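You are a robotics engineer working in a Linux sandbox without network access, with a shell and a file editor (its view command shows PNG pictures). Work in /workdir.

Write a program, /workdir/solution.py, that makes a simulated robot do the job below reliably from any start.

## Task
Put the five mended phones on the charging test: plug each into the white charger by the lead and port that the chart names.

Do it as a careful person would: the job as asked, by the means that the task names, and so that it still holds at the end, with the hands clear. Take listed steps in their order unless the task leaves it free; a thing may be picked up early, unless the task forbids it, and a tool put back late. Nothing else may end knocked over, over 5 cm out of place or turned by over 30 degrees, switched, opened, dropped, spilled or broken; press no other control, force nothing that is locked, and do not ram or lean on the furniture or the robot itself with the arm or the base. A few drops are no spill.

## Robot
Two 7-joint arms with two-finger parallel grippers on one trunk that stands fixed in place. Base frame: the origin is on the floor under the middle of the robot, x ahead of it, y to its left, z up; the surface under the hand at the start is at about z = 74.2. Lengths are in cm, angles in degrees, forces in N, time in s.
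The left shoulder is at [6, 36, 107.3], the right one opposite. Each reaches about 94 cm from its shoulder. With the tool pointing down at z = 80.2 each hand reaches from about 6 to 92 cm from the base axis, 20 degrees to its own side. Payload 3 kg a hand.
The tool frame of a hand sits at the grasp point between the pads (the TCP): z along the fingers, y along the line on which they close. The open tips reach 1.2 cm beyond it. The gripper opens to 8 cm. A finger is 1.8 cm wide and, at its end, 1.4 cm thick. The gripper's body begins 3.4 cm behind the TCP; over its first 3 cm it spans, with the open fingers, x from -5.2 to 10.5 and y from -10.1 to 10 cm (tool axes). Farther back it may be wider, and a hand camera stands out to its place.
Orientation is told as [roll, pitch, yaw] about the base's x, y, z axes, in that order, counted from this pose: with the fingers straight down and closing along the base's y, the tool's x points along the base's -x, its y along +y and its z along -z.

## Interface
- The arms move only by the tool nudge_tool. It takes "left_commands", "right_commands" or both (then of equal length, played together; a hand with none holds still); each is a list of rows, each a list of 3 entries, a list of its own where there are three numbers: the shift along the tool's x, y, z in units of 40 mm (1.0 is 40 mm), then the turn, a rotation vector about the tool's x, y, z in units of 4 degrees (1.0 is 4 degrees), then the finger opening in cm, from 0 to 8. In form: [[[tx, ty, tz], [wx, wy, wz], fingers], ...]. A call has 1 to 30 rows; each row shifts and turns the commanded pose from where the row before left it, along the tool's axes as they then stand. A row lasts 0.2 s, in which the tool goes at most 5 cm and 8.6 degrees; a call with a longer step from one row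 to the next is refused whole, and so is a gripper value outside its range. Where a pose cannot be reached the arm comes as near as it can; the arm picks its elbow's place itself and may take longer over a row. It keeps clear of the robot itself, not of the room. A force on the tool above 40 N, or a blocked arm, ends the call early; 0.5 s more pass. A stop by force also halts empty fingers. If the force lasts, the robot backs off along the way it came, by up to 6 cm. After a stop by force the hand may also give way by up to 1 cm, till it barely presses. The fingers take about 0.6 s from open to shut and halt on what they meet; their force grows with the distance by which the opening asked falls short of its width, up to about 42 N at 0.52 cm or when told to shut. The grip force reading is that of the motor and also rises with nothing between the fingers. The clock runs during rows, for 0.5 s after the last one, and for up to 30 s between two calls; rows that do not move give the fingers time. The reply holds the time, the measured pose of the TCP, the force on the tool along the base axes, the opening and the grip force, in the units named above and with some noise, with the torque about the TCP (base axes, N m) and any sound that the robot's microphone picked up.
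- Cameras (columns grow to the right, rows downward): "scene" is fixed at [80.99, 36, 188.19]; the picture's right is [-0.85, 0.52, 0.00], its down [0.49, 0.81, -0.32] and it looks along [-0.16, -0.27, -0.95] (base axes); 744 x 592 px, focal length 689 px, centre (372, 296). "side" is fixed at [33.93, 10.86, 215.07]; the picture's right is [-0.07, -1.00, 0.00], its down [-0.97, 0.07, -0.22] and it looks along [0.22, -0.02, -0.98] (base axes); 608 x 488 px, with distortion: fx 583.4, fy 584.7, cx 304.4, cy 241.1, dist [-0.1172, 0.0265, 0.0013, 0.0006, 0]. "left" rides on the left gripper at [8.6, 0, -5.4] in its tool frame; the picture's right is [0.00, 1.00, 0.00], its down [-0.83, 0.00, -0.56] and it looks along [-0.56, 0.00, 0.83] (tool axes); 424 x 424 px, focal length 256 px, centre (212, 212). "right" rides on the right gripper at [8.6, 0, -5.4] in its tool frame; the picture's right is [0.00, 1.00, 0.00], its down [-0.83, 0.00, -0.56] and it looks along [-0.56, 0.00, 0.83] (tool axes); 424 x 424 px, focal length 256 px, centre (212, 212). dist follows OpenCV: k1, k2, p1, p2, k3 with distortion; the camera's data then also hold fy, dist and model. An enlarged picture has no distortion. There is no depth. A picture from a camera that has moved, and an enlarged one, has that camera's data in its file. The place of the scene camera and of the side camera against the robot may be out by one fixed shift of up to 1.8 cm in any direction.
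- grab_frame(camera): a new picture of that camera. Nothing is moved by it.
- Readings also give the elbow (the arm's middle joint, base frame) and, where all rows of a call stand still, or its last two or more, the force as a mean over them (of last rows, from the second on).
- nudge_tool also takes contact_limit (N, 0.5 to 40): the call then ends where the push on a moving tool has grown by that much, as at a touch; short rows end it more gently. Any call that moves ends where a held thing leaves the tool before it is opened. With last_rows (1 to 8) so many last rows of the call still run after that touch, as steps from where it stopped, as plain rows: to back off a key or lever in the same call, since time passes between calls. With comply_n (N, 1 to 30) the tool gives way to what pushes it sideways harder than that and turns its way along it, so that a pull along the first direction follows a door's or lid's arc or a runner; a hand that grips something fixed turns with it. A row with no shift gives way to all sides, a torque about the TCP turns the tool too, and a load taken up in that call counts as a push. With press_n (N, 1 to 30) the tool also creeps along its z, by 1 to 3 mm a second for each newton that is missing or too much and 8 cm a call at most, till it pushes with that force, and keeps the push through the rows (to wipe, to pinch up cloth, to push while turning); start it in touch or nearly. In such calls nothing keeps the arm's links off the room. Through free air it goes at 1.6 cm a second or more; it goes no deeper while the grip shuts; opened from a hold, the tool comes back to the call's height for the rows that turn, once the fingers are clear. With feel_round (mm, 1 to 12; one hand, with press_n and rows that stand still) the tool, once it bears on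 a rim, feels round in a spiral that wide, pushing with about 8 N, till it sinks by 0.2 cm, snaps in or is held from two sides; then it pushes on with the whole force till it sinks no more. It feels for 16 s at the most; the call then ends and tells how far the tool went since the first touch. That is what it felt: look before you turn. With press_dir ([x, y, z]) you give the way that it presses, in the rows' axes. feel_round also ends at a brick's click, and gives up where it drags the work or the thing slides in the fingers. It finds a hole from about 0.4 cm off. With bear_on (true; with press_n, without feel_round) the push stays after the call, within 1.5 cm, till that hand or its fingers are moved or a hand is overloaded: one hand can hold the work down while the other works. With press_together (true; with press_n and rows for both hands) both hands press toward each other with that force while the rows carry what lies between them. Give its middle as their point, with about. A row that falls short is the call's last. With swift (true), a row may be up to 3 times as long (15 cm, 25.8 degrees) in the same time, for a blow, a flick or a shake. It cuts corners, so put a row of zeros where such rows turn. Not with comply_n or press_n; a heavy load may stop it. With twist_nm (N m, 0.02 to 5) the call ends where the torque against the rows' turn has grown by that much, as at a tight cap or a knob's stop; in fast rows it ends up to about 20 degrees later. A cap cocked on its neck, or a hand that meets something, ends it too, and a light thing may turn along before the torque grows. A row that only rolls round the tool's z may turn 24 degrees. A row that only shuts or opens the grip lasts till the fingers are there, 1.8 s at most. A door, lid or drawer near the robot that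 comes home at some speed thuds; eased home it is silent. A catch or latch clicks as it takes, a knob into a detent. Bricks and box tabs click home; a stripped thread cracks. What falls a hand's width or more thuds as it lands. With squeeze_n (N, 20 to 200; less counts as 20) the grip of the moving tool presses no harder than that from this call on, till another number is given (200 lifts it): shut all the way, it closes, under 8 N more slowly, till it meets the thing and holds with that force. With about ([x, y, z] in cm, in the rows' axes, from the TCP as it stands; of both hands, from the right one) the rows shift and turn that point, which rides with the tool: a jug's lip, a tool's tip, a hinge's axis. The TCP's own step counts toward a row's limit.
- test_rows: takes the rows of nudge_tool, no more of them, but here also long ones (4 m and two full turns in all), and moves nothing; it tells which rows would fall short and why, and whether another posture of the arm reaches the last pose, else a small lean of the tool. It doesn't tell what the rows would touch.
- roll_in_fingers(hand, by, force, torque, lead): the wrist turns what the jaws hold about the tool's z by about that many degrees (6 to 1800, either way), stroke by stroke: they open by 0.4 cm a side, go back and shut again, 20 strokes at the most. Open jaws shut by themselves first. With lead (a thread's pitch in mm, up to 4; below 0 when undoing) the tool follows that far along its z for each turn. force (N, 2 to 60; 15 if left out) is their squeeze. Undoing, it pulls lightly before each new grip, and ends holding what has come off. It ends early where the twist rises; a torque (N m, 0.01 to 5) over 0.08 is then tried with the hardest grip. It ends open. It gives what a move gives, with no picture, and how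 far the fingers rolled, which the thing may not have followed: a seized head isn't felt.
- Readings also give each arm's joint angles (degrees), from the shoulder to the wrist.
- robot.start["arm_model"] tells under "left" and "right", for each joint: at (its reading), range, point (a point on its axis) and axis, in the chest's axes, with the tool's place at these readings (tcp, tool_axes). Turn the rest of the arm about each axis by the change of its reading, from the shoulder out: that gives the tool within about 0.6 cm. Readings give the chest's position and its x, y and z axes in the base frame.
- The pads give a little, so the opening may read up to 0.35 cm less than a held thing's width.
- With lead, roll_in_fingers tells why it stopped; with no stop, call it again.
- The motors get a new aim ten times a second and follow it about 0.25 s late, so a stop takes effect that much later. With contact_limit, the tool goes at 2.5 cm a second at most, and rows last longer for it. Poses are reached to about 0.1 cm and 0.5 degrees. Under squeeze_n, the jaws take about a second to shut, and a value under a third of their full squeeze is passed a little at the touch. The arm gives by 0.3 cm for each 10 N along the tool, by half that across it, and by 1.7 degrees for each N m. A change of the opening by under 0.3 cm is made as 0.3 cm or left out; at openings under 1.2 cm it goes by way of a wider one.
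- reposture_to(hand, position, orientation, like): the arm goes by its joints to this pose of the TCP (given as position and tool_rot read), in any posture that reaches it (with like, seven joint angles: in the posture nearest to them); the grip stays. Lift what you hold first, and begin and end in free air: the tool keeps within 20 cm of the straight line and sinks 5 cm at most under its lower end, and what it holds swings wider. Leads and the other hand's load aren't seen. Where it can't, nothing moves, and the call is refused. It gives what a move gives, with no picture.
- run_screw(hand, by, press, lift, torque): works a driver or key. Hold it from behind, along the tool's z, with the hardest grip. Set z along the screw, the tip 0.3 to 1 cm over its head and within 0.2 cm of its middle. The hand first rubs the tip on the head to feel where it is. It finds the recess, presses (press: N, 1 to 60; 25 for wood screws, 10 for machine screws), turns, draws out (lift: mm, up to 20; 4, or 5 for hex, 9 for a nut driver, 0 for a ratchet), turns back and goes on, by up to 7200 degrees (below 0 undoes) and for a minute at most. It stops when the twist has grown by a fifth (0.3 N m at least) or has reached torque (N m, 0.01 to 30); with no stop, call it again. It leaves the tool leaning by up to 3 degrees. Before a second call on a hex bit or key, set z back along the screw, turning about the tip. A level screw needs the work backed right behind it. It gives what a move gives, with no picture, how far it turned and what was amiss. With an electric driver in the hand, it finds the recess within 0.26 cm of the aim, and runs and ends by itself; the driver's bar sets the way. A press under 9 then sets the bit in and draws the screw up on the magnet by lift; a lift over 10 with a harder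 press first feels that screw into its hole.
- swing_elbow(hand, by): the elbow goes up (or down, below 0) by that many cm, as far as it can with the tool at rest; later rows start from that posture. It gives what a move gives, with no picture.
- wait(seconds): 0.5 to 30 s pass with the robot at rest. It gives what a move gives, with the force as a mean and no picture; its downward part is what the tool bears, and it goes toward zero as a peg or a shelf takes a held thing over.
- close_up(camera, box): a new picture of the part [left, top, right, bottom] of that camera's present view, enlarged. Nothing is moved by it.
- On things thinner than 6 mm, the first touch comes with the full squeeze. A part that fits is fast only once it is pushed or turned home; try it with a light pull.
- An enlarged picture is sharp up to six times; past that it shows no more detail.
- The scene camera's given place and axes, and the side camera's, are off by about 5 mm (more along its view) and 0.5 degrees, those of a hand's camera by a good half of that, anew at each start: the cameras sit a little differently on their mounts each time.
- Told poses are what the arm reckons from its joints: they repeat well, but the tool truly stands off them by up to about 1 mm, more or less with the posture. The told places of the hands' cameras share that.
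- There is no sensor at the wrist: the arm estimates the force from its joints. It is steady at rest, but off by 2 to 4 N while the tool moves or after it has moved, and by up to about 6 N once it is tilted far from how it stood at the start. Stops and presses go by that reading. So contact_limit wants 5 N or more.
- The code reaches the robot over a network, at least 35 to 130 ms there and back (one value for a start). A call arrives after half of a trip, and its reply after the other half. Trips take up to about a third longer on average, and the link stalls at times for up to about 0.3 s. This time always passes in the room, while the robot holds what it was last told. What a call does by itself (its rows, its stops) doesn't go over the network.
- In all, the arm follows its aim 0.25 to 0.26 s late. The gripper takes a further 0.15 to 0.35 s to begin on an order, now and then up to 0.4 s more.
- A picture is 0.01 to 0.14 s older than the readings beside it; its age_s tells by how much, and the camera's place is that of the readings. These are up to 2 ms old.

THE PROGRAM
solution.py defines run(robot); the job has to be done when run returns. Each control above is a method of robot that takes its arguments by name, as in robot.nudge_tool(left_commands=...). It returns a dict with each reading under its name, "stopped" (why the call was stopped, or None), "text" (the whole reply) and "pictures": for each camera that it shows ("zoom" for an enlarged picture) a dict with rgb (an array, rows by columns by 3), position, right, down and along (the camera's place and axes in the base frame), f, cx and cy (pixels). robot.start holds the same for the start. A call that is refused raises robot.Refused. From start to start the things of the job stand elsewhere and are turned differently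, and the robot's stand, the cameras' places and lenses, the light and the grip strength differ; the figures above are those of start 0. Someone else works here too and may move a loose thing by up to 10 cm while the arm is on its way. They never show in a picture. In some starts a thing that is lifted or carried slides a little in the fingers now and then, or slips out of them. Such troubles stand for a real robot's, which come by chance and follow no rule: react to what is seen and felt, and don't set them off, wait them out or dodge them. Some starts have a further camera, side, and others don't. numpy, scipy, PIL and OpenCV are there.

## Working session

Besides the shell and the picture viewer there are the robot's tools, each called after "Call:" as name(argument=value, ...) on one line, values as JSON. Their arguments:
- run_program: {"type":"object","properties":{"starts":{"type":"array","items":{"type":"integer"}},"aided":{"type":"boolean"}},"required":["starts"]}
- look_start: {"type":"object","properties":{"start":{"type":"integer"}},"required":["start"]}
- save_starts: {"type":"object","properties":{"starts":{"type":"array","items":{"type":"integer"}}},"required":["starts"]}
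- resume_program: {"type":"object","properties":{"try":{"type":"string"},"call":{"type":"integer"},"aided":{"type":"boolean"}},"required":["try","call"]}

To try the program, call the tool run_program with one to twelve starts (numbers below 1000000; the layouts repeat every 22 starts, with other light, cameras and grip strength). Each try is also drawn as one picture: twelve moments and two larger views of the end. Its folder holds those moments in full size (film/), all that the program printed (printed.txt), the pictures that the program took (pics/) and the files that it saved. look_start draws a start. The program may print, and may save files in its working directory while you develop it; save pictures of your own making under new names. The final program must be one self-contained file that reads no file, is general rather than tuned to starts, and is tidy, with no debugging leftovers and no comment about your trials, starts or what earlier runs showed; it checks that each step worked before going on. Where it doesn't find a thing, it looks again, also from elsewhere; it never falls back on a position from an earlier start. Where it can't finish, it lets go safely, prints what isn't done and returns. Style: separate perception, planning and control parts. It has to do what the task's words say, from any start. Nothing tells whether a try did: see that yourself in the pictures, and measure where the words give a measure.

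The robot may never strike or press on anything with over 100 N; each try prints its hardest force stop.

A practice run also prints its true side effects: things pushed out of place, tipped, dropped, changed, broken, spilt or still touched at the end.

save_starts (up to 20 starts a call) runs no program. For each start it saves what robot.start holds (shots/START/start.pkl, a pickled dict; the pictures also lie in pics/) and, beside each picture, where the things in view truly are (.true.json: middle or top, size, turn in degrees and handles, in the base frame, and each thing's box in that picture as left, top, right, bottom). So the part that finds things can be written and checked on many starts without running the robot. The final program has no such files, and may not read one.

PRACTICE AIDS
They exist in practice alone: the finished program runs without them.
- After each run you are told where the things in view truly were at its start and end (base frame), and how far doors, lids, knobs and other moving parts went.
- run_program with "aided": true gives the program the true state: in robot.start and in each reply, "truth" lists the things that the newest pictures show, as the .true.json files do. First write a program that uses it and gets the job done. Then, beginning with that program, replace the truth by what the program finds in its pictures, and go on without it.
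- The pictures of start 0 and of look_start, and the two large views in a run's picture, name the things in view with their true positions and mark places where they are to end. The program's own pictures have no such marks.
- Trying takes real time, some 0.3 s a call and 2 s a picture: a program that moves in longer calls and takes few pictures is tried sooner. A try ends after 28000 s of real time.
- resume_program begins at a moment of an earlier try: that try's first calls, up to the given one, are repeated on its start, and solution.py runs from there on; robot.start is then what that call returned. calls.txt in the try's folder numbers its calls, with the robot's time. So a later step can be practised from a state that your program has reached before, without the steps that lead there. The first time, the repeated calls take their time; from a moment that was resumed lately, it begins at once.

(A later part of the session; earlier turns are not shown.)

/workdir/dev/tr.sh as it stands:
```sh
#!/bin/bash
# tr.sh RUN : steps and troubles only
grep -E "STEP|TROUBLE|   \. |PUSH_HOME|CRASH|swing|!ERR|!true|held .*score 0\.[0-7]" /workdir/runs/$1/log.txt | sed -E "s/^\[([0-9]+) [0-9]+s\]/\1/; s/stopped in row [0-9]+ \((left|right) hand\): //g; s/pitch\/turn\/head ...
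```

Call:
run_program(starts=[193,215,194,179,182,192,197,177,186,187,188,189], aided=true)

```text
start 193: the program ran to its end; ended at 1243 s after 627 calls; force stops 0; side effects: none; picture: runs/060_start193/film.png
truly, at the start (base frame, cm): green lead middle [66.0, 38.5, 74.5]; large green plug middle [68.4, 28.2, 74.6], turned -154.0 degrees; oval green plug middle [72.3, 30.2, 74.5], turned -154.0 degrees; red lead middle [63.4, 37.7, 74.6]; large red plug middle [57.1, 29.3, 74.4], turned 155.0 degrees; small red plug middle [61.0, 27.6, 74.6], turned 153.0 degrees; yellow lead middle [68.6, 4.4, 74.4]; large yellow plug middle [64.5, 14.1, 74.6], turned 11.0 degrees; oval yellow plug middle [68.9, 14.9, 74.5], turned 11.0 degrees; white lead middle [64.1, -14.5, 74.5]; large white plug middle [63.4, -3.8, 74.6], turned -8.0 degrees; small white plug middle [67.5, -4.9, 74.6], turned -8.0 degrees; blue lead middle [66.4, -8.4, 74.5]; large blue plug middle [65.4, 2.1, 74.6], turned -7.0 degrees; oval blue plug middle [69.7, 1.5, 74.6], turned -6.0 degrees; main board middle [67.5, -29.3, 75.6], turned -90.0 degrees
truly, at the end (base frame, cm): green lead middle [68.6, 25.5, 76.4]; large green plug middle [74.8, 17.6, 76.4], turned -90.0 degrees; oval green plug middle [80.5, 29.2, 80.0], turned -90.0 degrees; red lead middle [68.4, 17.7, 76.4]; large red plug middle [74.7, 10.4, 76.4], turned -90.0 degrees; small red plug middle [80.4, 21.6, 80.1], turned -90.0 degrees; yellow lead middle [68.2, 16.5, 76.3]; large yellow plug middle [74.8, 21.2, 76.4], turned -90.0 degrees; oval yellow plug middle [80.5, 14.0, 80.0], turned -90.0 degrees; white lead middle [68.6, 5.1, 76.6]; large white plug middle [74.8, 6.8, 76.4], turned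 -90.0 degrees; small white plug middle [80.4, 6.4, 80.1], turned -90.0 degrees; blue lead middle [72.0, 5.2, 77.1]; large blue plug middle [74.7, 14.0, 76.4], turned -90.0 degrees; oval blue plug middle [80.5, -1.2, 80.0], turned -90.0 degrees
All five phones are plugged in as the chart says.

start 215: the program ran to its end; ended at 1380 s after 686 calls; force stops 0; side effects: none; picture: runs/060_start215/film.png
truly, at the start (base frame, cm): green lead middle [66.0, 38.5, 74.5]; large green plug middle [68.4, 28.2, 74.6], turned -154.0 degrees; oval green plug middle [72.3, 30.2, 74.5], turned -154.0 degrees; red lead middle [63.4, 37.7, 74.6]; large red plug middle [57.1, 29.3, 74.4], turned 155.0 degrees; small red plug middle [61.0, 27.6, 74.6], turned 153.0 degrees; yellow lead middle [68.6, 4.4, 74.4]; large yellow plug middle [64.5, 14.1, 74.6], turned 11.0 degrees; oval yellow plug middle [68.9, 14.9, 74.5], turned 11.0 degrees; white lead middle [64.1, -14.5, 74.5]; large white plug middle [63.4, -3.8, 74.6], turned -8.0 degrees; small white plug middle [67.5, -4.9, 74.6], turned -8.0 degrees; blue lead middle [66.4, -8.4, 74.5]; large blue plug middle [65.4, 2.1, 74.6], turned -7.0 degrees; oval blue plug middle [69.7, 1.5, 74.6], turned -6.0 degrees; main board middle [67.5, -29.3, 75.6], turned -90.0 degrees
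truly, at the end (base frame, cm): green lead middle [70.4, 25.9, 76.8]; large green plug middle [74.8, 17.6, 76.4], turned 90.0 degrees; oval green plug middle [80.4, 29.2, 80.0], turned 90.0 degrees; red lead middle [68.3, 16.5, 76.4]; large red plug middle [74.7, 10.4, 76.4], turned -90.0 degrees; small red plug middle [80.4, 21.6, 80.0], turned -90.0 degrees; yellow lead middle [68.4, 15.2, 76.3]; large yellow plug middle [74.7, 21.2, 76.4], turned -91.0 degrees; oval yellow plug middle [80.4, 14.0, 80.0], turned -90.0 degrees; white lead middle [68.7, 8.0, 76.5]; large white plug middle [74.8, 6.8, 76.4], turned -90.0 degrees; small white plug middle [80.4, 6.4, 80.1], turned -90.0 degrees; blue lead middle [68.7, 5.1, 76.4]; large blue plug middle [74.8, 14.0, 76.4], turned -90.0 degrees; oval blue plug middle [80.4, -1.2, 80.0], turned -90.0 degrees
Trying again: the fingers do not hold the lead properly: 0.41 cm
Trying again: something lies under the fingers
All five phones are plugged in as the chart says.

start 194: the program ran to its end; ended at 978 s after 511 calls; force stops 0; side effects: none; picture: runs/060_start194/film.png
truly, at the start (base frame, cm): green lead middle [70.5, 31.5, 74.4]; large green plug middle [62.8, 24.3, 74.6], turned 145.0 degrees; oval green plug middle [66.5, 21.8, 74.5], turned 145.0 degrees; red lead middle [46.2, 23.0, 74.2]; large red plug middle [42.3, 13.2, 74.4], turned 171.0 degrees; small red plug middle [46.7, 12.6, 74.3], turned 171.0 degrees; yellow lead middle [53.2, -9.3, 74.4]; large yellow plug middle [55.0, 1.3, 74.6], turned -28.0 degrees; oval yellow plug middle [58.8, -0.8, 74.5], turned -28.0 degrees; white lead middle [46.2, -17.1, 74.2]; large white plug middle [46.1, -6.6, 74.4], turned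 -12.0 degrees; small white plug middle [50.4, -7.6, 74.5], turned -12.0 degrees; blue lead middle [65.8, -15.4, 74.4]; large blue plug middle [58.9, -7.5, 74.6], turned 29.0 degrees; oval blue plug middle [62.7, -5.4, 74.5], turned 29.0 degrees; main board middle [57.5, -39.3, 75.6], turned -90.0 degrees
truly, at the end (base frame, cm): green lead middle [58.5, 15.2, 76.3]; large green plug middle [64.8, 7.6, 76.4], turned -90.0 degrees; oval green plug middle [70.5, 19.2, 80.0], turned -90.0 degrees; red lead middle [58.5, 7.9, 76.3]; large red plug middle [64.7, 0.4, 76.4], turned -90.0 degrees; small red plug middle [70.4, 11.6, 80.0], turned -90.0 degrees; yellow lead middle [58.7, 4.7, 76.3]; large yellow plug middle [64.7, 11.2, 76.4], turned -90.0 degrees; oval yellow plug middle [70.5, 3.9, 80.0], turned -90.0 degrees; white lead middle [58.6, -5.6, 76.5]; large white plug middle [64.7, -3.2, 76.4], turned -90.0 degrees; small white plug middle [70.4, -3.6, 80.1], turned -90.0 degrees; blue lead middle [58.7, -5.2, 76.5]; large blue plug middle [64.7, 4.0, 76.4], turned -90.0 degrees; oval blue plug middle [70.4, -11.2, 80.0], turned -90.0 degrees
All five phones are plugged in as the chart says.

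start 179: the program ran to its end; ended at 864 s after 511 calls; force stops 0; side effects: none; picture: runs/060_start179/film.png
truly, at the start (base frame, cm): green lead middle [66.4, 29.1, 74.4]; large green plug middle [60.3, 20.6, 74.6], turned 157.0 degrees; oval green plug middle [64.3, 18.9, 74.5], turned 157.0 degrees; red lead middle [36.1, 12.8, 74.2]; large red plug middle [37.7, 2.5, 74.4], turned -159.0 degrees; small red plug middle [41.8, 4.1, 74.3], turned -159.0 degrees; yellow lead middle [51.6, 4.3, 74.4]; large yellow plug middle [52.8, 14.7, 74.6], turned -19.0 degrees; oval yellow plug middle [57.0, 13.3, 74.5], turned -19.0 degrees; white lead middle [37.4, -20.8, 74.2]; large white plug middle [42.0, -11.5, 74.4], turned -39.0 degrees; small white plug middle [45.4, -14.3, 74.5], turned -39.0 degrees; blue lead middle [57.8, -17.7, 74.4]; large blue plug middle [53.5, -8.2, 74.6], turned 12.0 degrees; oval blue plug middle [57.8, -7.3, 74.5], turned 12.0 degrees; mended phone middle [72.5, 14.2, 80.0], turned -90.0 degrees
truly, at the end (base frame, cm): green lead middle [47.4, 4.8, 74.8]; large green plug middle [59.7, 2.6, 76.4], turned -90.0 degrees; oval green plug middle [50.8, 16.5, 74.5], turned -32.0 degrees; red lead middle [33.9, -26.7, 74.3]; large red plug middle [42.0, -24.2, 74.4], turned -29.0 degrees; small red plug middle [37.8, -14.3, 74.5], turned -37.0 degrees; yellow lead middle [45.1, 2.1, 74.6]; large yellow plug middle [59.8, 6.2, 76.4], turned -90.0 degrees; oval yellow plug middle [38.8, -12.2, 74.3], turned 167.0 degrees; white lead middle [44.6, -9.2, 74.7]; large white plug middle [59.7, -8.2, 76.4], turned -90.0 degrees; small white plug middle [36.7, -21.5, 74.3], turned 163.0 degrees; blue lead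 middle [48.7, -9.6, 74.7]; large blue plug middle [59.7, -1.0, 76.4], turned -90.0 degrees; oval blue plug middle [52.4, -24.1, 74.5], turned -149.0 degrees; main board middle [52.5, -44.3, 75.6], turned -90.0 degrees
Trying again: the hand fell short of a pose
Trying again: something lies under the fingers
Trying again: the hand fell short of a pose
Trying again: the hand fell short of a pose
Trying again: the hand fell short of a pose
Trying again: the hand fell short of a pose
Trying again: the hand fell short of a pose
Trying again: the hand fell short of a pose
Trying again: the hand fell short of a pose
Stopped: dev abort
Not done: the large plug of the lead for phone 2 from the left is not in its port.
Not done: the small plug of the lead for phone 1 from the left is not in its port.
Not done: the small plug of the lead for phone 2 from the left is not in its port.
Not done: the small plug of the lead for phone 3 from the left is not in its port.
Not done: the small plug of the lead for phone 4 from the left is not in its port.
Not done: the small plug of the lead for phone 5 from the left is not in its port.
The hand did not get to its rest: the hand fell short of a pose

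start 182: the program ran to its end; ended at 1147 s after 614 calls; force stops 0; side effects: none; picture: runs/060_start182/film.png
truly, at the start (base frame, cm): green lead middle [78.2, 34.2, 74.4]; large green plug middle [74.0, 24.6, 74.6], turned 169.0 degrees; oval green plug middle [78.4, 23.8, 74.5], turned 169.0 degrees; red lead middle [69.9, 26.6, 74.4]; large red plug middle [63.1, 18.7, 74.6], turned 152.0 degrees; small red plug middle [67.0, 16.7, 74.5], turned 152.0 degrees; yellow lead middle [63.8, -4.4, 74.5]; large yellow plug middle [59.2, 4.5, 74.6], turned -6.0 degrees; oval yellow plug middle [63.5, 4.0, 74.5], turned -6.0 degrees; white lead middle [58.0, -20.3, 74.3]; large white plug middle [58.5, -9.9, 74.5], turned -15.0 degrees; small white plug middle [62.7, -11.1, 74.5], turned -15.0 degrees; blue lead middle [73.6, -14.3, 74.4]; large blue plug middle [68.3, -5.2, 74.6], turned 18.0 degrees; oval blue plug middle [72.5, -3.9, 74.5], turned 18.0 degrees; main board middle [67.5, -39.3, 75.6], turned -90.0 degrees
truly, at the end (base frame, cm): green lead middle [68.6, 15.4, 76.3]; large green plug middle [74.7, 7.6, 76.4], turned -90.0 degrees; oval green plug middle [80.5, 19.2, 80.0], turned -90.0 degrees; red lead middle [68.5, 7.8, 76.3]; large red plug middle [74.7, 0.4, 76.4], turned -90.0 degrees; small red plug middle [80.4, 11.6, 80.0], turned -90.0 degrees; yellow lead middle [70.3, 3.4, 76.4]; large yellow plug middle [74.7, 11.2, 76.4], turned -90.0 degrees; oval yellow plug middle [80.5, 4.0, 80.0], turned -90.0 degrees; white lead middle [68.9, -6.0, 76.3]; large white plug middle [74.7, -3.2, 76.4], turned -90.0 degrees; small white plug middle [80.4, -3.6, 80.1], turned -90.0 degrees; blue lead middle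 [71.3, -5.0, 77.4]; large blue plug middle [74.8, 4.0, 76.4], turned -90.0 degrees; oval blue plug middle [80.4, -11.2, 80.0], turned -90.0 degrees
All five phones are plugged in as the chart says.

start 192: the program ran to its end; ended at 1109 s after 580 calls; force stops 0; side effects: none; picture: runs/060_start192/film.png
truly, at the start (base frame, cm): green lead middle [70.0, 37.2, 74.4]; large green plug middle [64.6, 28.2, 74.6], turned 161.0 degrees; oval green plug middle [68.8, 26.8, 74.5], turned 161.0 degrees; red lead middle [48.4, 34.7, 74.2]; large red plug middle [48.2, 24.3, 74.4], turned -169.0 degrees; small red plug middle [52.5, 25.1, 74.3], turned -169.0 degrees; yellow lead middle [53.4, 15.2, 74.3]; large yellow plug middle [56.7, 25.2, 74.6], turned -30.0 degrees; oval yellow plug middle [60.5, 23.0, 74.5], turned -30.0 degrees; white lead middle [63.9, 0.4, 74.5]; large white plug middle [63.7, 9.8, 74.6], turned 7.0 degrees; small white plug middle [68.1, 10.3, 74.5], turned 7.0 degrees; blue lead middle [62.8, -11.0, 74.4]; large blue plug middle [66.3, -1.2, 74.6], turned -32.0 degrees; oval blue plug middle [70.0, -3.5, 74.5], turned -32.0 degrees; mended phone middle [82.5, -1.2, 80.0], turned -90.0 degrees
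truly, at the end (base frame, cm): green lead middle [65.6, 20.9, 77.2]; large green plug middle [69.7, 17.6, 76.4], turned 90.0 degrees; oval green plug middle [75.4, 29.2, 80.0], turned 90.0 degrees; red lead middle [63.4, 18.0, 76.5]; large red plug middle [69.7, 10.4, 76.4], turned -90.0 degrees; small red plug middle [75.4, 21.6, 80.0], turned -90.0 degrees; yellow lead middle [63.3, 15.6, 76.4]; large yellow plug middle [69.7, 21.2, 76.4], turned -89.0 degrees; oval yellow plug middle [75.5, 14.0, 80.0], turned -90.0 degrees; white lead middle [63.2, 7.3, 76.7]; large white plug middle [69.8, 6.8, 76.4], turned -90.0 degrees; small white plug middle [75.4, 6.4, 80.1], turned -90.0 degrees; blue lead middle [63.8, 4.9, 76.7]; large blue plug middle [69.8, 14.0, 76.4], turned -90.0 degrees; oval blue plug middle [75.4, -1.2, 80.0], turned -90.0 degrees
All five phones are plugged in as the chart says.

start 197: the program ran to its end; ended at 1194 s after 606 calls; force stops 0; side effects: none; picture: runs/060_start197/film.png
truly, at the start (base frame, cm): green lead middle [66.3, 23.9, 74.4]; large green plug middle [62.9, 14.0, 74.6], turned 173.0 degrees; oval green plug middle [67.3, 13.5, 74.5], turned 173.0 degrees; red lead middle [55.9, 12.3, 74.4]; large red plug middle [54.1, 2.0, 74.6], turned -178.0 degrees; small red plug middle [58.5, 2.3, 74.5], turned -178.0 degrees; yellow lead middle [62.6, -15.8, 74.4]; large yellow plug middle [60.3, -5.7, 74.6], turned 2.0 degrees; oval yellow plug middle [64.4, -5.4, 74.5], turned -4.0 degrees; white lead middle [54.2, -13.8, 74.3]; large white plug middle [49.3, -4.6, 74.4], turned 16.0 degrees; small white plug middle [53.4, -3.5, 74.4], turned 17.0 degrees; blue lead middle [72.4, -30.6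, 74.4]; large blue plug middle [70.5, -20.3, 74.6], turned -2.0 degrees; oval blue plug middle [74.9, -20.5, 74.5], turned -2.0 degrees; mended phone middle [82.5, 14.2, 80.0], turned -90.0 degrees
truly, at the end (base frame, cm): green lead middle [63.5, 10.2, 76.2]; large green plug middle [69.7, 2.6, 76.4], turned -90.0 degrees; oval green plug middle [75.4, 14.2, 80.0], turned -90.0 degrees; red lead middle [63.3, 1.6, 76.5]; large red plug middle [69.7, -4.6, 76.4], turned -90.0 degrees; small red plug middle [75.4, 6.6, 80.0], turned -90.0 degrees; yellow lead middle [63.5, 0.6, 76.4]; large yellow plug middle [69.8, 6.2, 76.4], turned -90.0 degrees; oval yellow plug middle [75.4, -1.0, 80.0], turned -90.0 degrees; white lead middle [63.9, -10.9, 76.1]; large white plug middle [69.7, -8.2, 76.4], turned -90.0 degrees; small white plug middle [75.4, -8.6, 80.1], turned -90.0 degrees; blue lead middle [65.2, -8.8, 77.6]; large blue plug middle [69.8, -1.0, 76.4], turned -90.0 degrees; oval blue plug middle [75.4, -16.2, 80.0], turned -90.0 degrees
All five phones are plugged in as the chart says.

start 177: the program ran to its end; ended at 1969 s after 1030 calls; force stops 0; side effects: none; picture: runs/060_start177/film.png
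truly, at the start (base frame, cm): green lead middle [79.9, 29.8, 74.4]; large green plug middle [78.0, 19.5, 74.6], turned -178.0 degrees; oval green plug middle [82.4, 19.6, 74.5], turned -178.0 degrees; red lead middle [66.5, 28.6, 74.4]; large red plug middle [62.8, 18.7, 74.6], turned 172.0 degrees; small red plug middle [67.2, 18.2, 74.5], turned 172.0 degrees; yellow lead middle [57.4, -3.5, 74.3]; large yellow plug middle [58.5, 7.0, 74.5], turned -18.0 degrees; oval yellow plug middle [62.7, 5.6, 74.5], turned -18.0 degrees; white lead middle [55.1, -16.8, 74.3]; large white plug middle [51.1, -7.2, 74.4], turned 10.0 degrees; small white plug middle [55.5, -6.5, 74.4], turned 11.0 degrees; blue lead middle [70.9, -19.0, 74.4]; large blue plug middle [68.2, -8.9, 74.6], turned 3.0 degrees; oval blue plug middle [72.6, -8.7, 74.5], turned 3.0 degrees; main board middle [67.5, -44.3, 75.6], turned -90.0 degrees
truly, at the end (base frame, cm): green lead middle [66.3, 16.2, 76.4]; large green plug middle [74.5, 2.9, 76.4], turned -105.0 degrees; oval green plug middle [69.0, 30.9, 74.8], turned -31.0 degrees; red lead middle [68.6, 2.4, 75.9]; large red plug middle [74.7, -4.6, 76.4], turned -90.0 degrees; small red plug middle [80.4, 6.6, 80.0], turned -90.0 degrees; yellow lead middle [68.8, 1.2, 77.3]; large yellow plug middle [74.7, 6.2, 76.4], turned -89.0 degrees; oval yellow plug middle [80.4, -1.0, 80.0], turned -90.0 degrees; white lead middle [68.9, -11.2, 76.4]; large white plug middle [74.7, -8.2, 76.4], turned -90.0 degrees; small white plug middle [80.4, -8.6, 80.1], turned -89.0 degrees; blue lead middle [68.8, -10.2, 76.4]; large blue plug middle [74.8, -1.0, 76.4], turned -90.0 degrees; oval blue plug middle [80.4, -16.2, 80.0], turned -90.0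 degrees
Trying again: the fingers do not hold the lead properly: 0.0 cm
Trying again: the fingers do not hold the lead properly: 0.6 cm
Trying again: a move was stopped: stopped in row 4 (left hand): the force on the tool changed by as much as was asked; the commanded pose now lies on the row's line, as far along as the tool got
Trying again: the fingers do not hold the lead properly: 0.0 cm
Trying again: the fingers do not hold the lead properly: 0.6 cm
Trying again: a move was stopped: stopped in row 25 (left hand): the force on the tool changed by as much as was asked; the commanded pose now lies on the row's line, as far along as the tool got
Trying again: the fingers do not hold the lead properly: 0.63 cm
Trying again: the plug does not sit well in the fingers
Trying again: the plug does not sit well in the fingers
Stopped: dev abort
Not done: the small plug of the lead for phone 1 from the left is not in its port.

start 186: the program ran to its end; ended at 1363 s after 753 calls; force stops 0; side effects: none; picture: runs/060_start186/film.png
truly, at the start (base frame, cm): green lead middle [63.7, 27.2, 74.4]; large green plug middle [62.6, 16.8, 74.6], turned -174.0 degrees; oval green plug middle [67.0, 17.3, 74.5], turned -174.0 degrees; red lead middle [60.2, 12.2, 74.6]; large red plug middle [58.6, 2.5, 74.6], turned 172.0 degrees; small red plug middle [63.0, 1.9, 74.5], turned 172.0 degrees; yellow lead middle [54.8, 0.2, 74.4]; large yellow plug middle [54.7, 10.6, 74.6], turned -12.0 degrees; oval yellow plug middle [59.0, 9.7, 74.5], turned -12.0 degrees; white lead middle [62.6, -22.0, 74.4]; large white plug middle [55.6, -14.4, 74.6], turned 30.0 degrees; small white plug middle [59.2, -12.1, 74.5], turned 31.0 degrees; blue lead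 middle [66.7, -28.0, 74.5]; large blue plug middle [61.0, -19.3, 74.6], turned 20.0 degrees; oval blue plug middle [65.2, -17.7, 74.5], turned 23.0 degrees; mended phone middle [77.5, -16.2, 80.0], turned -90.0 degrees
truly, at the end (base frame, cm): green lead middle [58.5, 8.3, 76.3]; large green plug middle [64.7, 2.6, 76.4], turned -90.0 degrees; oval green plug middle [70.4, 14.2, 80.0], turned -90.0 degrees; red lead middle [58.8, 1.0, 76.4]; large red plug middle [64.7, -4.6, 76.4], turned -90.0 degrees; small red plug middle [70.4, 6.6, 80.0], turned -90.0 degrees; yellow lead middle [58.9, 5.1, 76.8]; large yellow plug middle [64.7, 6.2, 76.4], turned -91.0 degrees; oval yellow plug middle [70.4, -1.0, 80.0], turned -90.0 degrees; white lead middle [58.7, -10.9, 76.5]; large white plug middle [64.7, -8.2, 76.4], turned -90.0 degrees; small white plug middle [70.4, -8.6, 80.1], turned -90.0 degrees; blue lead middle [58.7, -10.1, 76.5]; large blue plug middle [64.7, -1.0, 76.4], turned -89.0 degrees; oval blue plug middle [70.4, -16.2, 80.0], turned -90.0 degrees
Trying again: the port does not show
Trying again: a move was stopped: stopped in row 8 (right hand): the held thing left the tool; the commanded pose is now the measured one
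All five phones are plugged in as the chart says.

start 187: the program ran to its end; ended at 958 s after 522 calls; force stops 0; side effects: none; picture: runs/060_start187/film.png
truly, at the start (base frame, cm): green lead middle [64.7, 26.8, 74.4]; large green plug middle [63.2, 16.4, 74.6], turned -176.0 degrees; oval green plug middle [67.5, 16.7, 74.5], turned -176.0 degrees; red lead middle [50.8, 20.3, 74.2]; large red plug middle [47.6, 10.3, 74.4], turned 175.0 degrees; small red plug middle [52.0, 10.0, 74.3], turned 175.0 degrees; yellow lead middle [62.3, -0.7, 74.4]; large yellow plug middle [60.1, 9.6, 74.6], turned 0.0 degrees; oval yellow plug middle [64.5, 9.5, 74.5], turned 0.0 degrees; white lead middle [54.2, -21.8, 74.3]; large white plug middle [54.2, -11.4, 74.6], turned -12.0 degrees; small white plug middle [58.5, -12.4, 74.5], turned -12.0 degrees; blue lead middle [77.3, -28.0, 74.4]; large blue plug middle [70.3, -20.2, 74.6], turned 30.0 degrees; oval blue plug middle [74.1, -18.1, 74.5], turned 30.0 degrees; mended phone middle [82.5, 14.2, 80.0], turned -90.0 degrees
truly, at the end (base frame, cm): green lead middle [63.4, 10.0, 76.3]; large green plug middle [69.7, 2.6, 76.4], turned -90.0 degrees; oval green plug middle [75.4, 14.2, 80.0], turned -90.0 degrees; red lead middle [63.4, 2.8, 76.4]; large red plug middle [69.7, -4.6, 76.4], turned -90.0 degrees; small red plug middle [75.4, 6.6, 80.0], turned -90.0 degrees; yellow lead middle [63.2, 1.5, 76.3]; large yellow plug middle [69.7, 6.2, 76.4], turned -90.0 degrees; oval yellow plug middle [75.5, -1.0, 80.0], turned -90.0 degrees; white lead middle [63.4, -9.7, 76.3]; large white plug middle [69.7, -8.2, 76.4], turned -90.0 degrees; small white plug middle [75.4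, -8.6, 80.1], turned -90.0 degrees; blue lead middle [63.8, -10.1, 76.4]; large blue plug middle [69.8, -1.0, 76.4], turned -90.0 degrees; oval blue plug middle [75.4, -16.2, 80.0], turned -90.0 degrees
All five phones are plugged in as the chart says.

start 188: the program ran to its end; ended at 1187 s after 618 calls; force stops 0; side effects: none; picture: runs/060_start188/film.png
truly, at the start (base frame, cm): green lead middle [68.6, 28.9, 74.4]; large green plug middle [67.8, 18.5, 74.6], turned -172.0 degrees; oval green plug middle [72.2, 19.1, 74.5], turned -172.0 degrees; red lead middle [43.3, 12.2, 74.2]; large red plug middle [41.6, 1.8, 74.4], turned -177.0 degrees; small red plug middle [46.0, 2.1, 74.3], turned -177.0 degrees; yellow lead middle [57.4, 2.9, 74.4]; large yellow plug middle [58.0, 13.4, 74.6], turned -16.0 degrees; oval yellow plug middle [62.3, 12.1, 74.5], turned -16.0 degrees; white lead middle [60.1, -30.3, 74.4]; large white plug middle [53.7, -22.0, 74.6], turned 26.0 degrees; small white plug middle [57.7, -20.2, 74.5], turned 26.0 degrees; blue lead middle [67.9, -27.9, 74.4]; large blue plug middle [64.2, -18.1, 74.6], turned 8.0 degrees; oval blue plug middle [68.6, -17.5, 74.5], turned 8.0 degrees; mended phone middle [77.5, 14.2, 80.0], turned -90.0 degrees
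truly, at the end (base frame, cm): green lead middle [64.8, 6.8, 78.6]; large green plug middle [64.7, 2.6, 76.4], turned -90.0 degrees; oval green plug middle [70.4, 14.1, 80.0], turned -90.0 degrees; red lead middle [58.5, 2.4, 76.1]; large red plug middle [64.7, -4.6, 76.4], turned -90.0 degrees; small red plug middle [70.4, 6.7, 80.0], turned -90.0 degrees; yellow lead middle [58.2, 0.9, 76.4]; large yellow plug middle [64.7, 6.2, 76.4], turned -91.0 degrees; oval yellow plug middle [70.4, -1.0, 80.0], turned -90.0 degrees; white lead middle [58.4, -9.7, 76.4]; large white plug middle [64.8, -8.2, 76.4], turned -90.0 degrees; small white plug middle [70.4, -8.6, 80.1], turned -90.0 degrees; blue lead middle [58.8, -10.3, 76.4]; large blue plug middle [64.7, -1.0, 76.4], turned -90.0 degrees; oval blue plug middle [70.4, -16.2, 80.0], turned -90.0 degrees
All five phones are plugged in as the chart says.

start 189: the program ran to its end; ended at 956 s after 513 calls; force stops 0; side effects: none; picture: runs/060_start189/film.png
truly, at the start (base frame, cm): green lead middle [70.3, 23.6, 74.4]; large green plug middle [65.3, 14.4, 74.6], turned 164.0 degrees; oval green plug middle [69.6, 13.2, 74.5], turned 164.0 degrees; red lead middle [57.6, 22.9, 74.4]; large red plug middle [52.1, 14.0, 74.4], turned 161.0 degrees; small red plug middle [56.3, 12.6, 74.5], turned 161.0 degrees; yellow lead middle [59.9, -15.6, 74.4]; large yellow plug middle [54.2, -6.6, 74.6], turned 11.0 degrees; oval yellow plug middle [58.5, -5.8, 74.5], turned 11.0 degrees; white lead middle [53.6, -22.2, 74.3]; large white plug middle [51.2, -12.0, 74.4], turned 1.0 degrees; small white plug middle [55.5, -12.0, 74.5], turned 2.0 degrees; blue lead middle [74.4, -27.6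, 74.4]; large blue plug middle [67.7, -19.5, 74.6], turned 27.0 degrees; oval blue plug middle [71.7, -17.5, 74.5], turned 27.0 degrees; main board middle [62.5, -44.3, 75.6], turned -90.0 degrees
truly, at the end (base frame, cm): green lead middle [63.4, 10.0, 76.3]; large green plug middle [69.8, 2.6, 76.4], turned -90.0 degrees; oval green plug middle [75.4, 14.2, 80.0], turned -90.0 degrees; red lead middle [63.4, 2.9, 76.4]; large red plug middle [69.7, -4.6, 76.4], turned -90.0 degrees; small red plug middle [75.4, 6.6, 80.0], turned -90.0 degrees; yellow lead middle [63.4, 0.4, 76.2]; large yellow plug middle [69.8, 6.2, 76.4], turned -90.0 degrees; oval yellow plug middle [75.4, -1.0, 80.0], turned -90.0 degrees; white lead middle [63.5, -10.3, 76.4]; large white plug middle [69.7, -8.2, 76.4], turned -90.0 degrees; small white plug middle [75.4, -8.6, 80.1], turned -90.0 degrees; blue lead middle [63.8, -10.2, 76.4]; large blue plug middle [69.8, -1.0, 76.4], turned -90.0 degrees; oval blue plug middle [75.4, -16.2, 80.0], turned -90.0 degrees
All five phones are plugged in as the chart says.
```

```bash
cd /workdir; cp -r src src_060; rm -rf runs/060*/pics; W=230 dev/tr.sh 060_start179 | head -50; echo; W=200 dev/tr.sh 060_start177
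```

```text
42 STEP yLr cost 8.0 at [13.3,15.3] pth 0 0 71 goal ([16.4,22.8],71) way LOW []
68 STEP yLl cost 12.0 at [16.5,22.6] pth -15 0 70  way [([34,-7],41),([24,2],31)]
111 SCENE d008 gL(6,22,-116) gS(1,21,-112) rL(25,5,-54|0.8) rS(-) !true [23.3  5.7] z74.3 t90 yS(33,-8,-119) wL(24,-11,52|0.8) wS(21,-13,53) bL(12,-7,102) bS(8,-6,101)
111 STEP bLr cost 18.9 at [12.2,-7.3] pth 0 0 102 goal ([18.3,-2.9],102) way LOW []
139 STEP bLr cost 7.8 at [18.4,-2.9] pth -15 0 102  way [([12,-27],100),([15,-14],85)]
179 SCENE d015 gL(6,22,-116) gS(2,20,-112) rL(25,5,-54|0.8) rS(-) !true [23.3  5.7] z74.3 t90 yS(33,-9,-119) wL(24,-11,52|0.8) wS(21,-13,50) bS(14,-23,-39)
179 STEP gLl cost 30 cord 2 at [3.9,25.8] pth -15 0 -112 goal ([12.8,26.1],-112) way LOW []
208 SCENE d017 gL(14,22,-118) gS(2,20,-82) rL(25,5,-54|0.8) rS(-) !true [23.3  5.7] z74.3 t90 yS(32,-8,-119) wL(24,-11,52|0.8) wS(21,-13,50) bS(14,-23,-38)
208 STEP gLl cost 19.0 at [14.2,22.1] pth -15 0 -118  way [([16,23],-118),([23,11],-73)]
248 SCENE d022 gS(15,18,49) rL(-) !true [24.2  4.8] z74.4 t90 rS(23,6,-62|0.7) yS(32,-8,-119) wL(24,-10,52) wS(21,-13,51) bS(14,-23,-37)
260 SCENE d023 gS(15,18,50) rL(-) !true [24.2  4.8] z74.4 t90 rS(23,6,-63|0.6) yS(32,-8,-120) wL(24,-10,53|0.8) wS(21,-13,50) bS(-) !true [ 13.5 -23. ] z74.6 t90
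273 SCENE d024 gS(15,18,48) rL(-) !true [24.2  4.8] z74.4 t90 rS(23,6,-59|0.7) yS(33,-9,-119) wL(24,-11,51) wS(21,-13,51) bS(14,-23,-39)
285 SCENE d025 gS(15,18,49) rL(-) !true [24.2  4.8] z74.4 t90 rS(23,6,-60|0.7) yS(33,-8,-121) wL(24,-11,52) wS(21,-13,51) bS(14,-23,-38)
285 STEP wLr cost 60.5 cord 2 at [26.6,-13.7] pth -15 0 51 goal ([34.3,-23],51) way LOW []
286   swing True right [40,-14,94] 51 [-2,-15,37,153,14,40,-28] off 2 strain 7.7 room 66.4 [] 
294    . r {cl: 8.0} [32,-23.7,78.1] [0.2,-14.9,51.2] F [0.5,1.8,-1.1] 0.1 [right hand out of reach,approached as far as the arm can: row 14 (row 14: joint 4,6 at its end (1 is at the shoulder); short by 0.8 cm and 0 degrees)]
294 TROUBLE the hand fell short of a pose
316 SCENE d027 gS(15,18,49) rL(-) !true [24.2  4.8] z74.4 t90 rS(23,6,-62|0.7) yS(33,-9,-120) wL(25,-10,50|0.8) wS(19,-12,55) bS(14,-23,-55)
329 SCENE d028 gS(15,18,49) rL(-) !true [24.2  4.8] z74.4 t90 rS(23,6,-63|0.6) yS(32,-8,-121) wL(24,-10,51|0.8) wS(19,-12,54) bS(15,-20,-56|0.6) !ERR 3.1 1
342 SCENE d029 gS(15,18,48) rL(-) !true [24.2  4.8] z74.4 t90 rS(23,6,-61|0.7) yS(33,-9,-120) wL(25,-10,50) wS(19,-12,55) bS(14,-23,-56)
354 SCENE d030 gS(15,18,49) rL(24,6,-66|0.5) !ERR 0.8 12 rS(25,5,-70|0.5) !ERR 2.5 10 yS(33,-9,-120) wL(25,-10,51|0.8) wS(19,-12,55) bS(14,-23,-57)
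354 STEP wLr cost 20.6 at [24.8,-10.3] pth -15 0 51  way [([30,-16],66),([24,-3],26)]
394 SCENE d035 gS(15,18,49) rL(-) !true [24.2  4.8] z74.4 t90 rS(23,6,-62|0.7) yS(33,-9,-120) wS(29,-20,-99|0.8) bS(14,-23,-59)
407 SCENE d036 gS(15,18,49) rL(-) !true [24.2  4.8] z74.4 t90 rS(23,6,-63|0.6) yS(32,-8,-120) wS(-) !true [ 29.  -20.2] z74.3 t90 bS(-) !true [ 13.4 -22.8] z74.5 t90
420 SCENE d037 gS(15,18,48) rL(-) !true [24.2  4.8] z74.4 t90 rS(23,6,-59|0.7) yS(33,-9,-119) wS(29,-20,-99|0.8) bS(14,-23,-59)
432 SCENE d038 gS(15,18,50) rL(-) !true [24.2  4.8] z74.4 t90 rS(24,6,-61|0.7) yS(33,-9,-121) wS(29,-20,-99|0.8) bS(14,-23,-60)
432 STEP rLr cost 71.2 cord 2 at [27.9,9.9] pth -15 180 -54 goal ([19.4,-28.5],0) way [([27,-15],-134),([37,-25],-74)]
433   swing True right [37,10,94] 126 [37,11,19,125,-5,44,-66] off 0 strain 6.0 room 63.0 [] 
438 TROUBLE something lies under the fingers
455 STEP rLr cost 50.5 cord 7 at [30.0,12.4] pth -15 0 -52 goal ([29.5,-30],0) 
456   swing True right [37,10,94] -52 [62,10,-6,125,2,44,106] off 4 strain 8.0 room 53.2 [] 
472    . r {} [36.2,-31.2,79.8] [0,-15.3,0.2] F [-0.4,-0.7,-2.2] 7.4 ["right hand out of reach,approached as far as the arm can: row 1 (row 1: the arm would meet the robots body; short by 3.7 cm and 0 degrees)"]
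474    . r {} [36.2,-31.2,79.8] [0,-15.3,0.2] F [-0.5,-0.7,-2.1] 4.3 ["right hand out of reach,approached as far as the arm can: row 1 (row 1: the arm would meet the robots body; short by 0.9 cm and 0 degrees)"]
475    . r {} [36.2,-31.2,79.8] [0,-15.3,0.2] F [-0.5,-0.7,-2.1] 4.3 ["right hand out of reach,approached as far as the arm can: row 1 (row 1: the arm would meet the robots body; short by 3.7 cm and 0 degrees)"]
477    . r {cl: 15} [36.2,-31.2,79.8] [0,-15.3,0.2] F [-0.4,-0.8,-2.1] 5.1 ["right hand out of reach,approached as far as the arm can: row 1 (row 1: the arm would meet the robots body; short by 0.9 cm and 0 degrees)"]
479    . r {} [36.2,-31.2,79.8] [0,-15.3,0.2] F [-0.5,-0.8,-2.2] 4.3 ["right hand out of reach,approached as far as the arm can: row 1 (row 1: the arm would meet the robots body; short by 0.9 cm and 0 degrees)"]
480    . r {} [36.2,-31.2,79.8] [0,-15.3,0.2] F [-0.5,-0.8,-2.2] 4.3 ["right hand out of reach,approached as far as the arm can: row 1 (row 1: the arm would meet the robots body; short by 3.7 cm and 0 degrees)"]
482    . r {cl: 15} [36.2,-31.2,79.8] [0,-15.3,0.2] F [-0.5,-0.8,-2.2] 5.1 ["right hand out of reach,approached as far as the arm can: row 1 (row 1: the arm would meet the robots body; short by 0.9 cm and 0 degrees)"]
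484    . r {} [36.2,-31.2,79.8] [0,-15.3,0.2] F [-0.5,-0.7,-2.2] 4.3 ["right hand out of reach,approached as far as the arm can: row 1 (row 1: the arm would meet the robots body; short by 0.9 cm and 0 degrees)"]
485    . r {} [36.2,-31.2,79.8] [0,-15.3,0.2] F [-0.5,-0.8,-2.2] 4.3 ["right hand out of reach,approached as far as the arm can: row 1 (row 1: the arm would meet the robots body; short by 3.7 cm and 0 degrees)"]
487    . r {cl: 15} [36.2,-31.2,79.8] [0,-15.3,0.2] F [-0.5,-0.8,-2.2] 5.1 ["right hand out of reach,approached as far as the arm can: row 1 (row 1: the arm would meet the robots body; short by 0.9 cm and 0 degrees)"]
489    . r {} [36.2,-31.2,79.8] [0,-15.3,0.2] F [-0.4,-0.7,-2.1] 4.3 ["right hand out of reach,approached as far as the arm can: row 1 (row 1: the arm would meet the robots body; short by 0.9 cm and 0 degrees)"]
490    . r {} [36.2,-31.2,79.8] [0,-15.3,0.2] F [-0.5,-0.7,-2.3] 4.3 ["right hand out of reach,approached as far as the arm can: row 1 (row 1: the arm would meet the robots body; short by 3.7 cm and 0 degrees)"]
492    . r {cl: 15} [36.2,-31.2,79.8] [0,-15.3,0.2] F [-0.5,-0.8,-2.3] 5.1 ["right hand out of reach,approached as far as the arm can: row 1 (row 1: the arm would meet the robots body; short by 0.9 cm and 0 degrees)"]
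494    . r {} [36.2,-31.2,79.8] [0,-15.3,0.2] F [-0.4,-0.8,-2.2] 4.3 ["right hand out of reach,approached as far as the arm can: row 1 (row 1: the arm would meet the robots body; short by 0.9 cm and 0 degrees)"]
495    . r {} [36.2,-31.2,79.8] [0,-15.3,0.2] F [-0.5,-0.8,-2.2] 4.3 ["right hand out of reach,approached as far as the arm can: row 1 (row 1: the arm would meet the robots body; short by 3.7 cm and 0 degrees)"]
497    . r {cl: 15} [36.2,-31.2,79.8] [0,-15.3,0.2] F [-0.5,-0.7,-2.2] 5.1 ["right hand out of reach,approached as far as the arm can: row 1 (row 1: the arm would meet the robots body; short by 0.9 cm and 0 degrees)"]
499    . r {} [36.2,-31.2,79.8] [0,-15.3,0.2] F [-0.4,-0.6,-2.2] 4.3 ["right hand out of reach,approached as far as the arm can: row 1 (row 1: the arm would meet the robots body; short by 0.9 cm and 0 degrees)"]
500    . r {} [36.2,-31.2,79.8] [0,-15.3,0.2] F [-0.5,-0.7,-2.2] 4.3 ["right hand out of reach,approached as far as the arm can: row 1 (row 1: the arm would meet the robots body; short by 3.7 cm and 0 degrees)"]
502    . r {cl: 15} [36.2,-31.2,79.8] [0,-15.3,0.2] F [-0.5,-0.8,-2.1] 5.1 ["right hand out of reach,approached as far as the arm can: row 1 (row 1: the arm would meet the robots body; short by 0.9 cm and 0 degrees)"]

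42 STEP yLr cost 10.2 at [22.6,7.7] pth -15 0 71  way [([35,3],36),([24,11],11)]
82 STEP bLr cost 11.6 at [12.8,-8.1] pth -15 0 93  way [([16,-21],115),([22,-8],75)]
122 STEP wLr cost 16.5 at [29.7,-6.2] pth -15 0 99  way [([21,-24],104),([24,-11],59)]
141   held d014 [0.0,-0.0] up -1.5 roll 2 score 0.7 true [0.0,-0.0] up 0
162 STEP rLl cost 21.4 at [17.9,20.4] pth -15 0 -96  way [([15,21],-109),([20,8],-79)]
205 STEP gLl cost 31.1 cord 2 at [3.0,25.2] pth -15 0 -90 goal ([15,33.1],-90) way LOW []
235 STEP gLl cost 21.4 at [15.4,27.8] pth -15 0 -111  way [([35,-9],28),([23,-3],28)]
294 STEP gSl cost 4.4 at [38.2,-6.9] pth -15 0 -161  
308    . l {cl: 8.0} [71.6,13.1,84.2] [0,-15,0.2] F [0.9,-0.6,0.3] 0 [the held thing left the tool; ]
310 TROUBLE the fingers do not hold the lead properly: 0 cm
327 STEP gSl cost 17.0 cord 2 at [10.8,13.9] pth 0 0 56 goal ([19.7,20.7],79) 
357 STEP gSl cost 17.4 at [18.3,22.7] pth -15 180 117 goal ([16.2,27.7],75) 
365 STEP UNKINK ([37.1,12.1],150,16.3)
386 STEP wSr cost 0 at [18.4,-22.5] pth -15 0 -58  
424 STEP bSr cost 10.6 at [14.1,-21.2] pth -15 0 -62  
460 STEP rSl cost 19.0 at [14.0,17.9] pth -15 0 63  
501 STEP ySr cost 22 at [36.4,-1.1] pth -15 0 -139  
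541 STEP gSr cost 38.2 cord 4 at [18.5,9.1] pth 0 0 122 goal ([26.4,-5.3],166) 
568 STEP gSl cost 33.4 at [28,-4.1] pth -15 0 -81  
576 STEP UNKINK ([32.7,19.5],161,26.9)
597 STEP gSl cost 37.4 at [32.3,18.6] pth -15 0 179  
605 STEP UNKINK ([37.3,1.3],171,39.4)
626 STEP gSl cost 37.4 at [37.1,1.2] pth -15 0 -141  
634 STEP UNKINK ([34.5,-8.6],-168,63.5)
655 STEP gSl cost 37.4 at [32.6,-7.2] pth -15 0 -108  
663 STEP UNKINK None
663 TROUBLE the fingers do not hold the lead properly: 0.6 cm
681 STEP gSl cost 45.6 cord 9 at [28.3,2.2] pth -15 180 -151 goal ([15.3,20.6],74) 
692    . l {cl: 8.0} [67.2,25.3,84.7] [-0.2,-15.4,-100.1] F [1.1,0.7,0] 0.2 [heard: pop,contact; ]
692 TROUBLE contact; 
750 SCENE d087 gL(7,4,31|0.8) !ERR 0.4 12 gS(35,-5,-114)
750 STEP gLr cost 40.7 cord 16 at [24.7,4.2] pth -15 0 -27 goal ([34,-25.5],0) 
756 TROUBLE the fingers do not hold the lead properly: 0 cm
773 SCENE d089 gL(7,4,32|0.8) !ERR 0.4 11 gS(35,-5,-114)
773 STEP gLr cost 51.3 cord 11 at [20.1,2.3] pth -15 0 -4 goal ([29,-27],0) 
801 STEP gLr cost 25.2 at [17.5,-23.8] pth -15 0 56  way [([34,4],-32),([23,-3],-2)]
842 STEP gSl cost 40.4 at [34.1,8.1] pth -15 0 -130  
850 STEP UNKINK None
850 TROUBLE the fingers do not hold the lead properly: 0.6 cm
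868 STEP gSl cost 48.1 cord 7 at [28.2,14.7] pth -15 180 -169 goal ([14.7,22.5],74) 
878    . l {cl: 8.0} [68.0,27.3,84.8] [0,-15.2,-104.6] F [-0.5,-4.7,-2.3] 0.2 [contact; ]
878 TROUBLE contact; 
901 STEP gSl cost 43.4 at [35.6,12.7] pth -15 0 -149  
909 STEP UNKINK None
909 TROUBLE the fingers do not hold the lead properly: 0.6 cm
927 STEP gSl cost 52.0 cord 4 at [30.8,16.3] pth -15 180 -134 goal ([13.9,25.4],74) 
929   swing True left [51,16,94] 46 [62,2,-38,137,2,41,68] off 8 strain 4.7 room 1.6 [] 
957 STEP gSl cost 12.4 at [12.3,31.2] pth -15 0 58  
976 TROUBLE the plug does not sit well in the fingers
999 STEP gSl cost 33.4 at [12.1,31.5] pth -15 0 54  
1018   held d113 [0.1,0.3] up -19 roll 0 score 0.7 true [0.0,0.2] up -20
1018 TROUBLE the plug does not sit well in the fingers
```

```bash
cd /workdir; grep -E "SCENE|STEP|grip|aim|TROUBLE" runs/060_start177/log.txt | sed -n '/^\[235 /,$p' | cut -c1-150 | grep -E "SCENE|green|aim.*tilt" | sed -E 's/cpu.*//; s/pitch.*goal/goal/' | head -70; cat dev/last.py
```

```text
[235 477s] SCENE d023 gL(15,28,-111|0.97) gS(1,24,-65|0.87) rS(14,18,61|0.99) yS(36,-1,-139|0.98) wS(18,-23,-56|1.00) bS(14,-21,-61|0.95) 
[235 477s] STEP green large left cost 21.48 cord 0.0 at [15.45, 27.89] goal None way [([35.0, -9.0], 28), ([23.0, -3.0]
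[239 492s]   aim d024 err [-0.07, -0.1] 0 z 74.6 tilt 90
[279 590s] SCENE d028 gS(38,-7,-161|0.98) rS(14,18,62|0.99) yS(36,-1,-140|0.98) wS(18,-23,-57|1.00) bS(14,-21,-61|0.96) 
[294 618s] STEP green small left cost 4.4 cord 0.0 at [38.27, -6.91] goal None way []
[299 627s]   aim d034 err [-0.19, -0.14] -1 z 74.3 tilt 90
[327 682s] SCENE d035 gS(9,18,64|0.86) rS(14,18,64|0.99) yS(36,-1,-139|0.98) wS(18,-23,-57|1.00) bS(14,-21,-61|0.95) 
[327 682s] STEP green small left cost 17.09 cord 2.0 at [10.83, 13.92] goal ([19.7, 20.7], 79) way []
[357 735s] SCENE d037 gS(18,23,117|0.83) rS(14,18,64|0.99) yS(36,-1,-139|0.98) wS(18,-23,-58|1.00) bS(14,-21,-62|0.95) 
[357 735s] STEP green small left cost 17.49 cord 0.0 at [18.39, 22.74] goal ([16.2, 27.7], 75) way []
[361 750s]   aim d038 err [0.01, -0.12] -177 z 74.8 tilt 90
[386 791s] SCENE d039 gS(36,11,178|0.87) rS(14,18,64|0.99) yS(36,-1,-140|0.98) wS(18,-23,-58|1.00) bS(14,-21,-61|0.96) 
[388 801s]   aim d040 err [0.12, 0.03] 0 z 74.5 tilt 90
[424 856s] SCENE d045 gS(36,11,178|0.87) rS(14,18,64|0.99) yS(36,-1,-139|0.98) bS(14,-21,-62|0.95) 
[426 866s]   aim d046 err [0.01, 0.02] 2 z 74.5 tilt 90
[460 918s] SCENE d050 gS(36,11,178|0.88) rS(14,18,63|0.99) yS(36,-1,-139|0.98) 
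[464 931s]   aim d051 err [0.02, 0.02] 1 z 74.6 tilt 90
[501 989s] SCENE d056 gS(36,11,-180|0.87) yS(36,-1,-139|0.98) 
[504 1003s]   aim d057 err [-0.03, -0.0] 1 z 74.3 tilt 90
[541 1062s] SCENE d062 gS(23,13,140|0.89) 
[541 1062s] STEP green small right cost 38.25 cord 4.0 at [18.56, 9.16] goal ([26.4, -5.3], 166) way []
[568 1113s] SCENE d064 gS(28,-4,-81|0.86) 
[568 1113s] STEP green small left cost 33.4 cord 0.0 at [28.0, -4.13] goal None way []
[572 1124s]   aim d065 err [-0.09, -0.03] -4 z 74.6 tilt 90
[597 1167s] SCENE d066 gS(32,19,179|0.80) 
[597 1167s] STEP green small left cost 37.4 cord 0.0 at [32.36, 18.63] goal None way []
[601 1180s]   aim d067 err [-0.19, -0.05] 1 z 74.6 tilt 90
[626 1220s] SCENE d068 gS(37,1,-141|0.88) 
[626 1220s] STEP green small left cost 37.4 cord 0.0 at [37.15, 1.27] goal None way []
[630 1231s]   aim d069 err [-0.08, -0.13] 0 z 74.6 tilt 90
[655 1267s] SCENE d070 gS(33,-7,-108|0.89) 
[655 1267s] STEP green small left cost 37.4 cord 0.0 at [32.65, -7.24] goal None way []
[659 1279s]   aim d071 err [-0.09, 0.09] 9 z 74.6 tilt 90
[681 1303s] SCENE d072 gS(33,-7,-108|0.89) 
[681 1303s] STEP green small left cost 45.6 cord 9.0 at [28.35, 2.26] goal ([15.3, 20.6], 74) way []
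[750 1426s] SCENE d087 gL(7,4,31|0.86) !ERR 0.4 12 gS(35,-5,-114|0.93) 
[750 1426s] STEP green large right cost 40.79 cord 16.0 at [24.77, 4.24] goal ([34.0, -25.5], 0) way []
[773 1454s] SCENE d089 gL(7,4,32|0.86) !ERR 0.4 11 gS(35,-5,-114|0.94) 
[773 1454s] STEP green large right cost 51.35 cord 11.0 at [20.14, 2.37] goal ([29.0, -27.0], 0) way []
[801 1509s] SCENE d091 gL(18,-24,56|0.93) gS(39,-13,163|0.85) 
[801 1509s] STEP green large right cost 25.21 cord 0.0 at [17.58, -23.84] goal None way [([34.0, 4.0], -32), ([23.0, -3.0
[803 1516s]   aim d092 err [-0.0, 0.03] 1 z 74.7 tilt 90
[842 1607s] SCENE d096 gS(34,8,-130|0.89) 
[842 1607s] STEP green small left cost 40.4 cord 0.0 at [34.13, 8.18] goal None way []
[846 1618s]   aim d097 err [-0.04, 0.0] -1 z 74.6 tilt 90
[868 1643s] SCENE d098 gS(34,8,-131|0.89) 
[868 1643s] STEP green small left cost 48.13 cord 7.0 at [28.29, 14.73] goal ([14.7, 22.5], 74) way []
[901 1711s] SCENE d100 gS(36,13,-149|0.89) 
[901 1711s] STEP green small left cost 43.4 cord 0.0 at [35.64, 12.72] goal None way []
[905 1722s]   aim d101 err [-0.15, -0.09] -1 z 74.6 tilt 90
[927 1749s] SCENE d102 gS(36,13,-150|0.89) 
[927 1749s] STEP green small left cost 52.04 cord 4.0 at [30.85, 16.35] goal ([13.9, 25.4], 74) way []
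[957 1805s] SCENE d104 gS(12,31,58|0.99) 
[957 1805s] STEP green small left cost 12.4 cord 0.0 at [12.34, 31.25] goal None way []
[961 1816s]   aim d105 err [0.02, -0.02] 1 z 74.8 tilt 68
[999 1888s] SCENE d109 gS(12,32,54|0.98) 
[999 1888s] STEP green small left cost 33.4 cord 0.0 at [12.12, 31.59] goal None way []
[1003 1899s]   aim d110 err [0.08, -0.03] 0 z 74.8 tilt 66
exec(open('/workdir/dev/lib.py').read())
ims=[]
for run in sys.argv[1:]:
    run,_,n=run.partition(':'); n=int(n) if n else scenes(run)[-1][1]
    d=dump(run,n); st=d['station']; c=st.place(np.array([48,48,-4,-4]),np.array([-36,36,-36,36]))
    i=bgr(Plan(d['view'],MAT_Z+.5,c.min(axis=0),c.max(axis=0),9).rgb); cv2.putText(i,f'{run}:{n}',(5,20),0,.6,(0,255,255),2); ims.append(i)
sheet(ims,3,600)
```

```bash
cd /workdir; r=060_start177; OMP_NUM_THREADS=1 python dev/last.py $r:35 $r:37 $r:39 $r:64 $r:66 $r:68 $r:91 $r:96 $r:104
```

```text
(no output)
```

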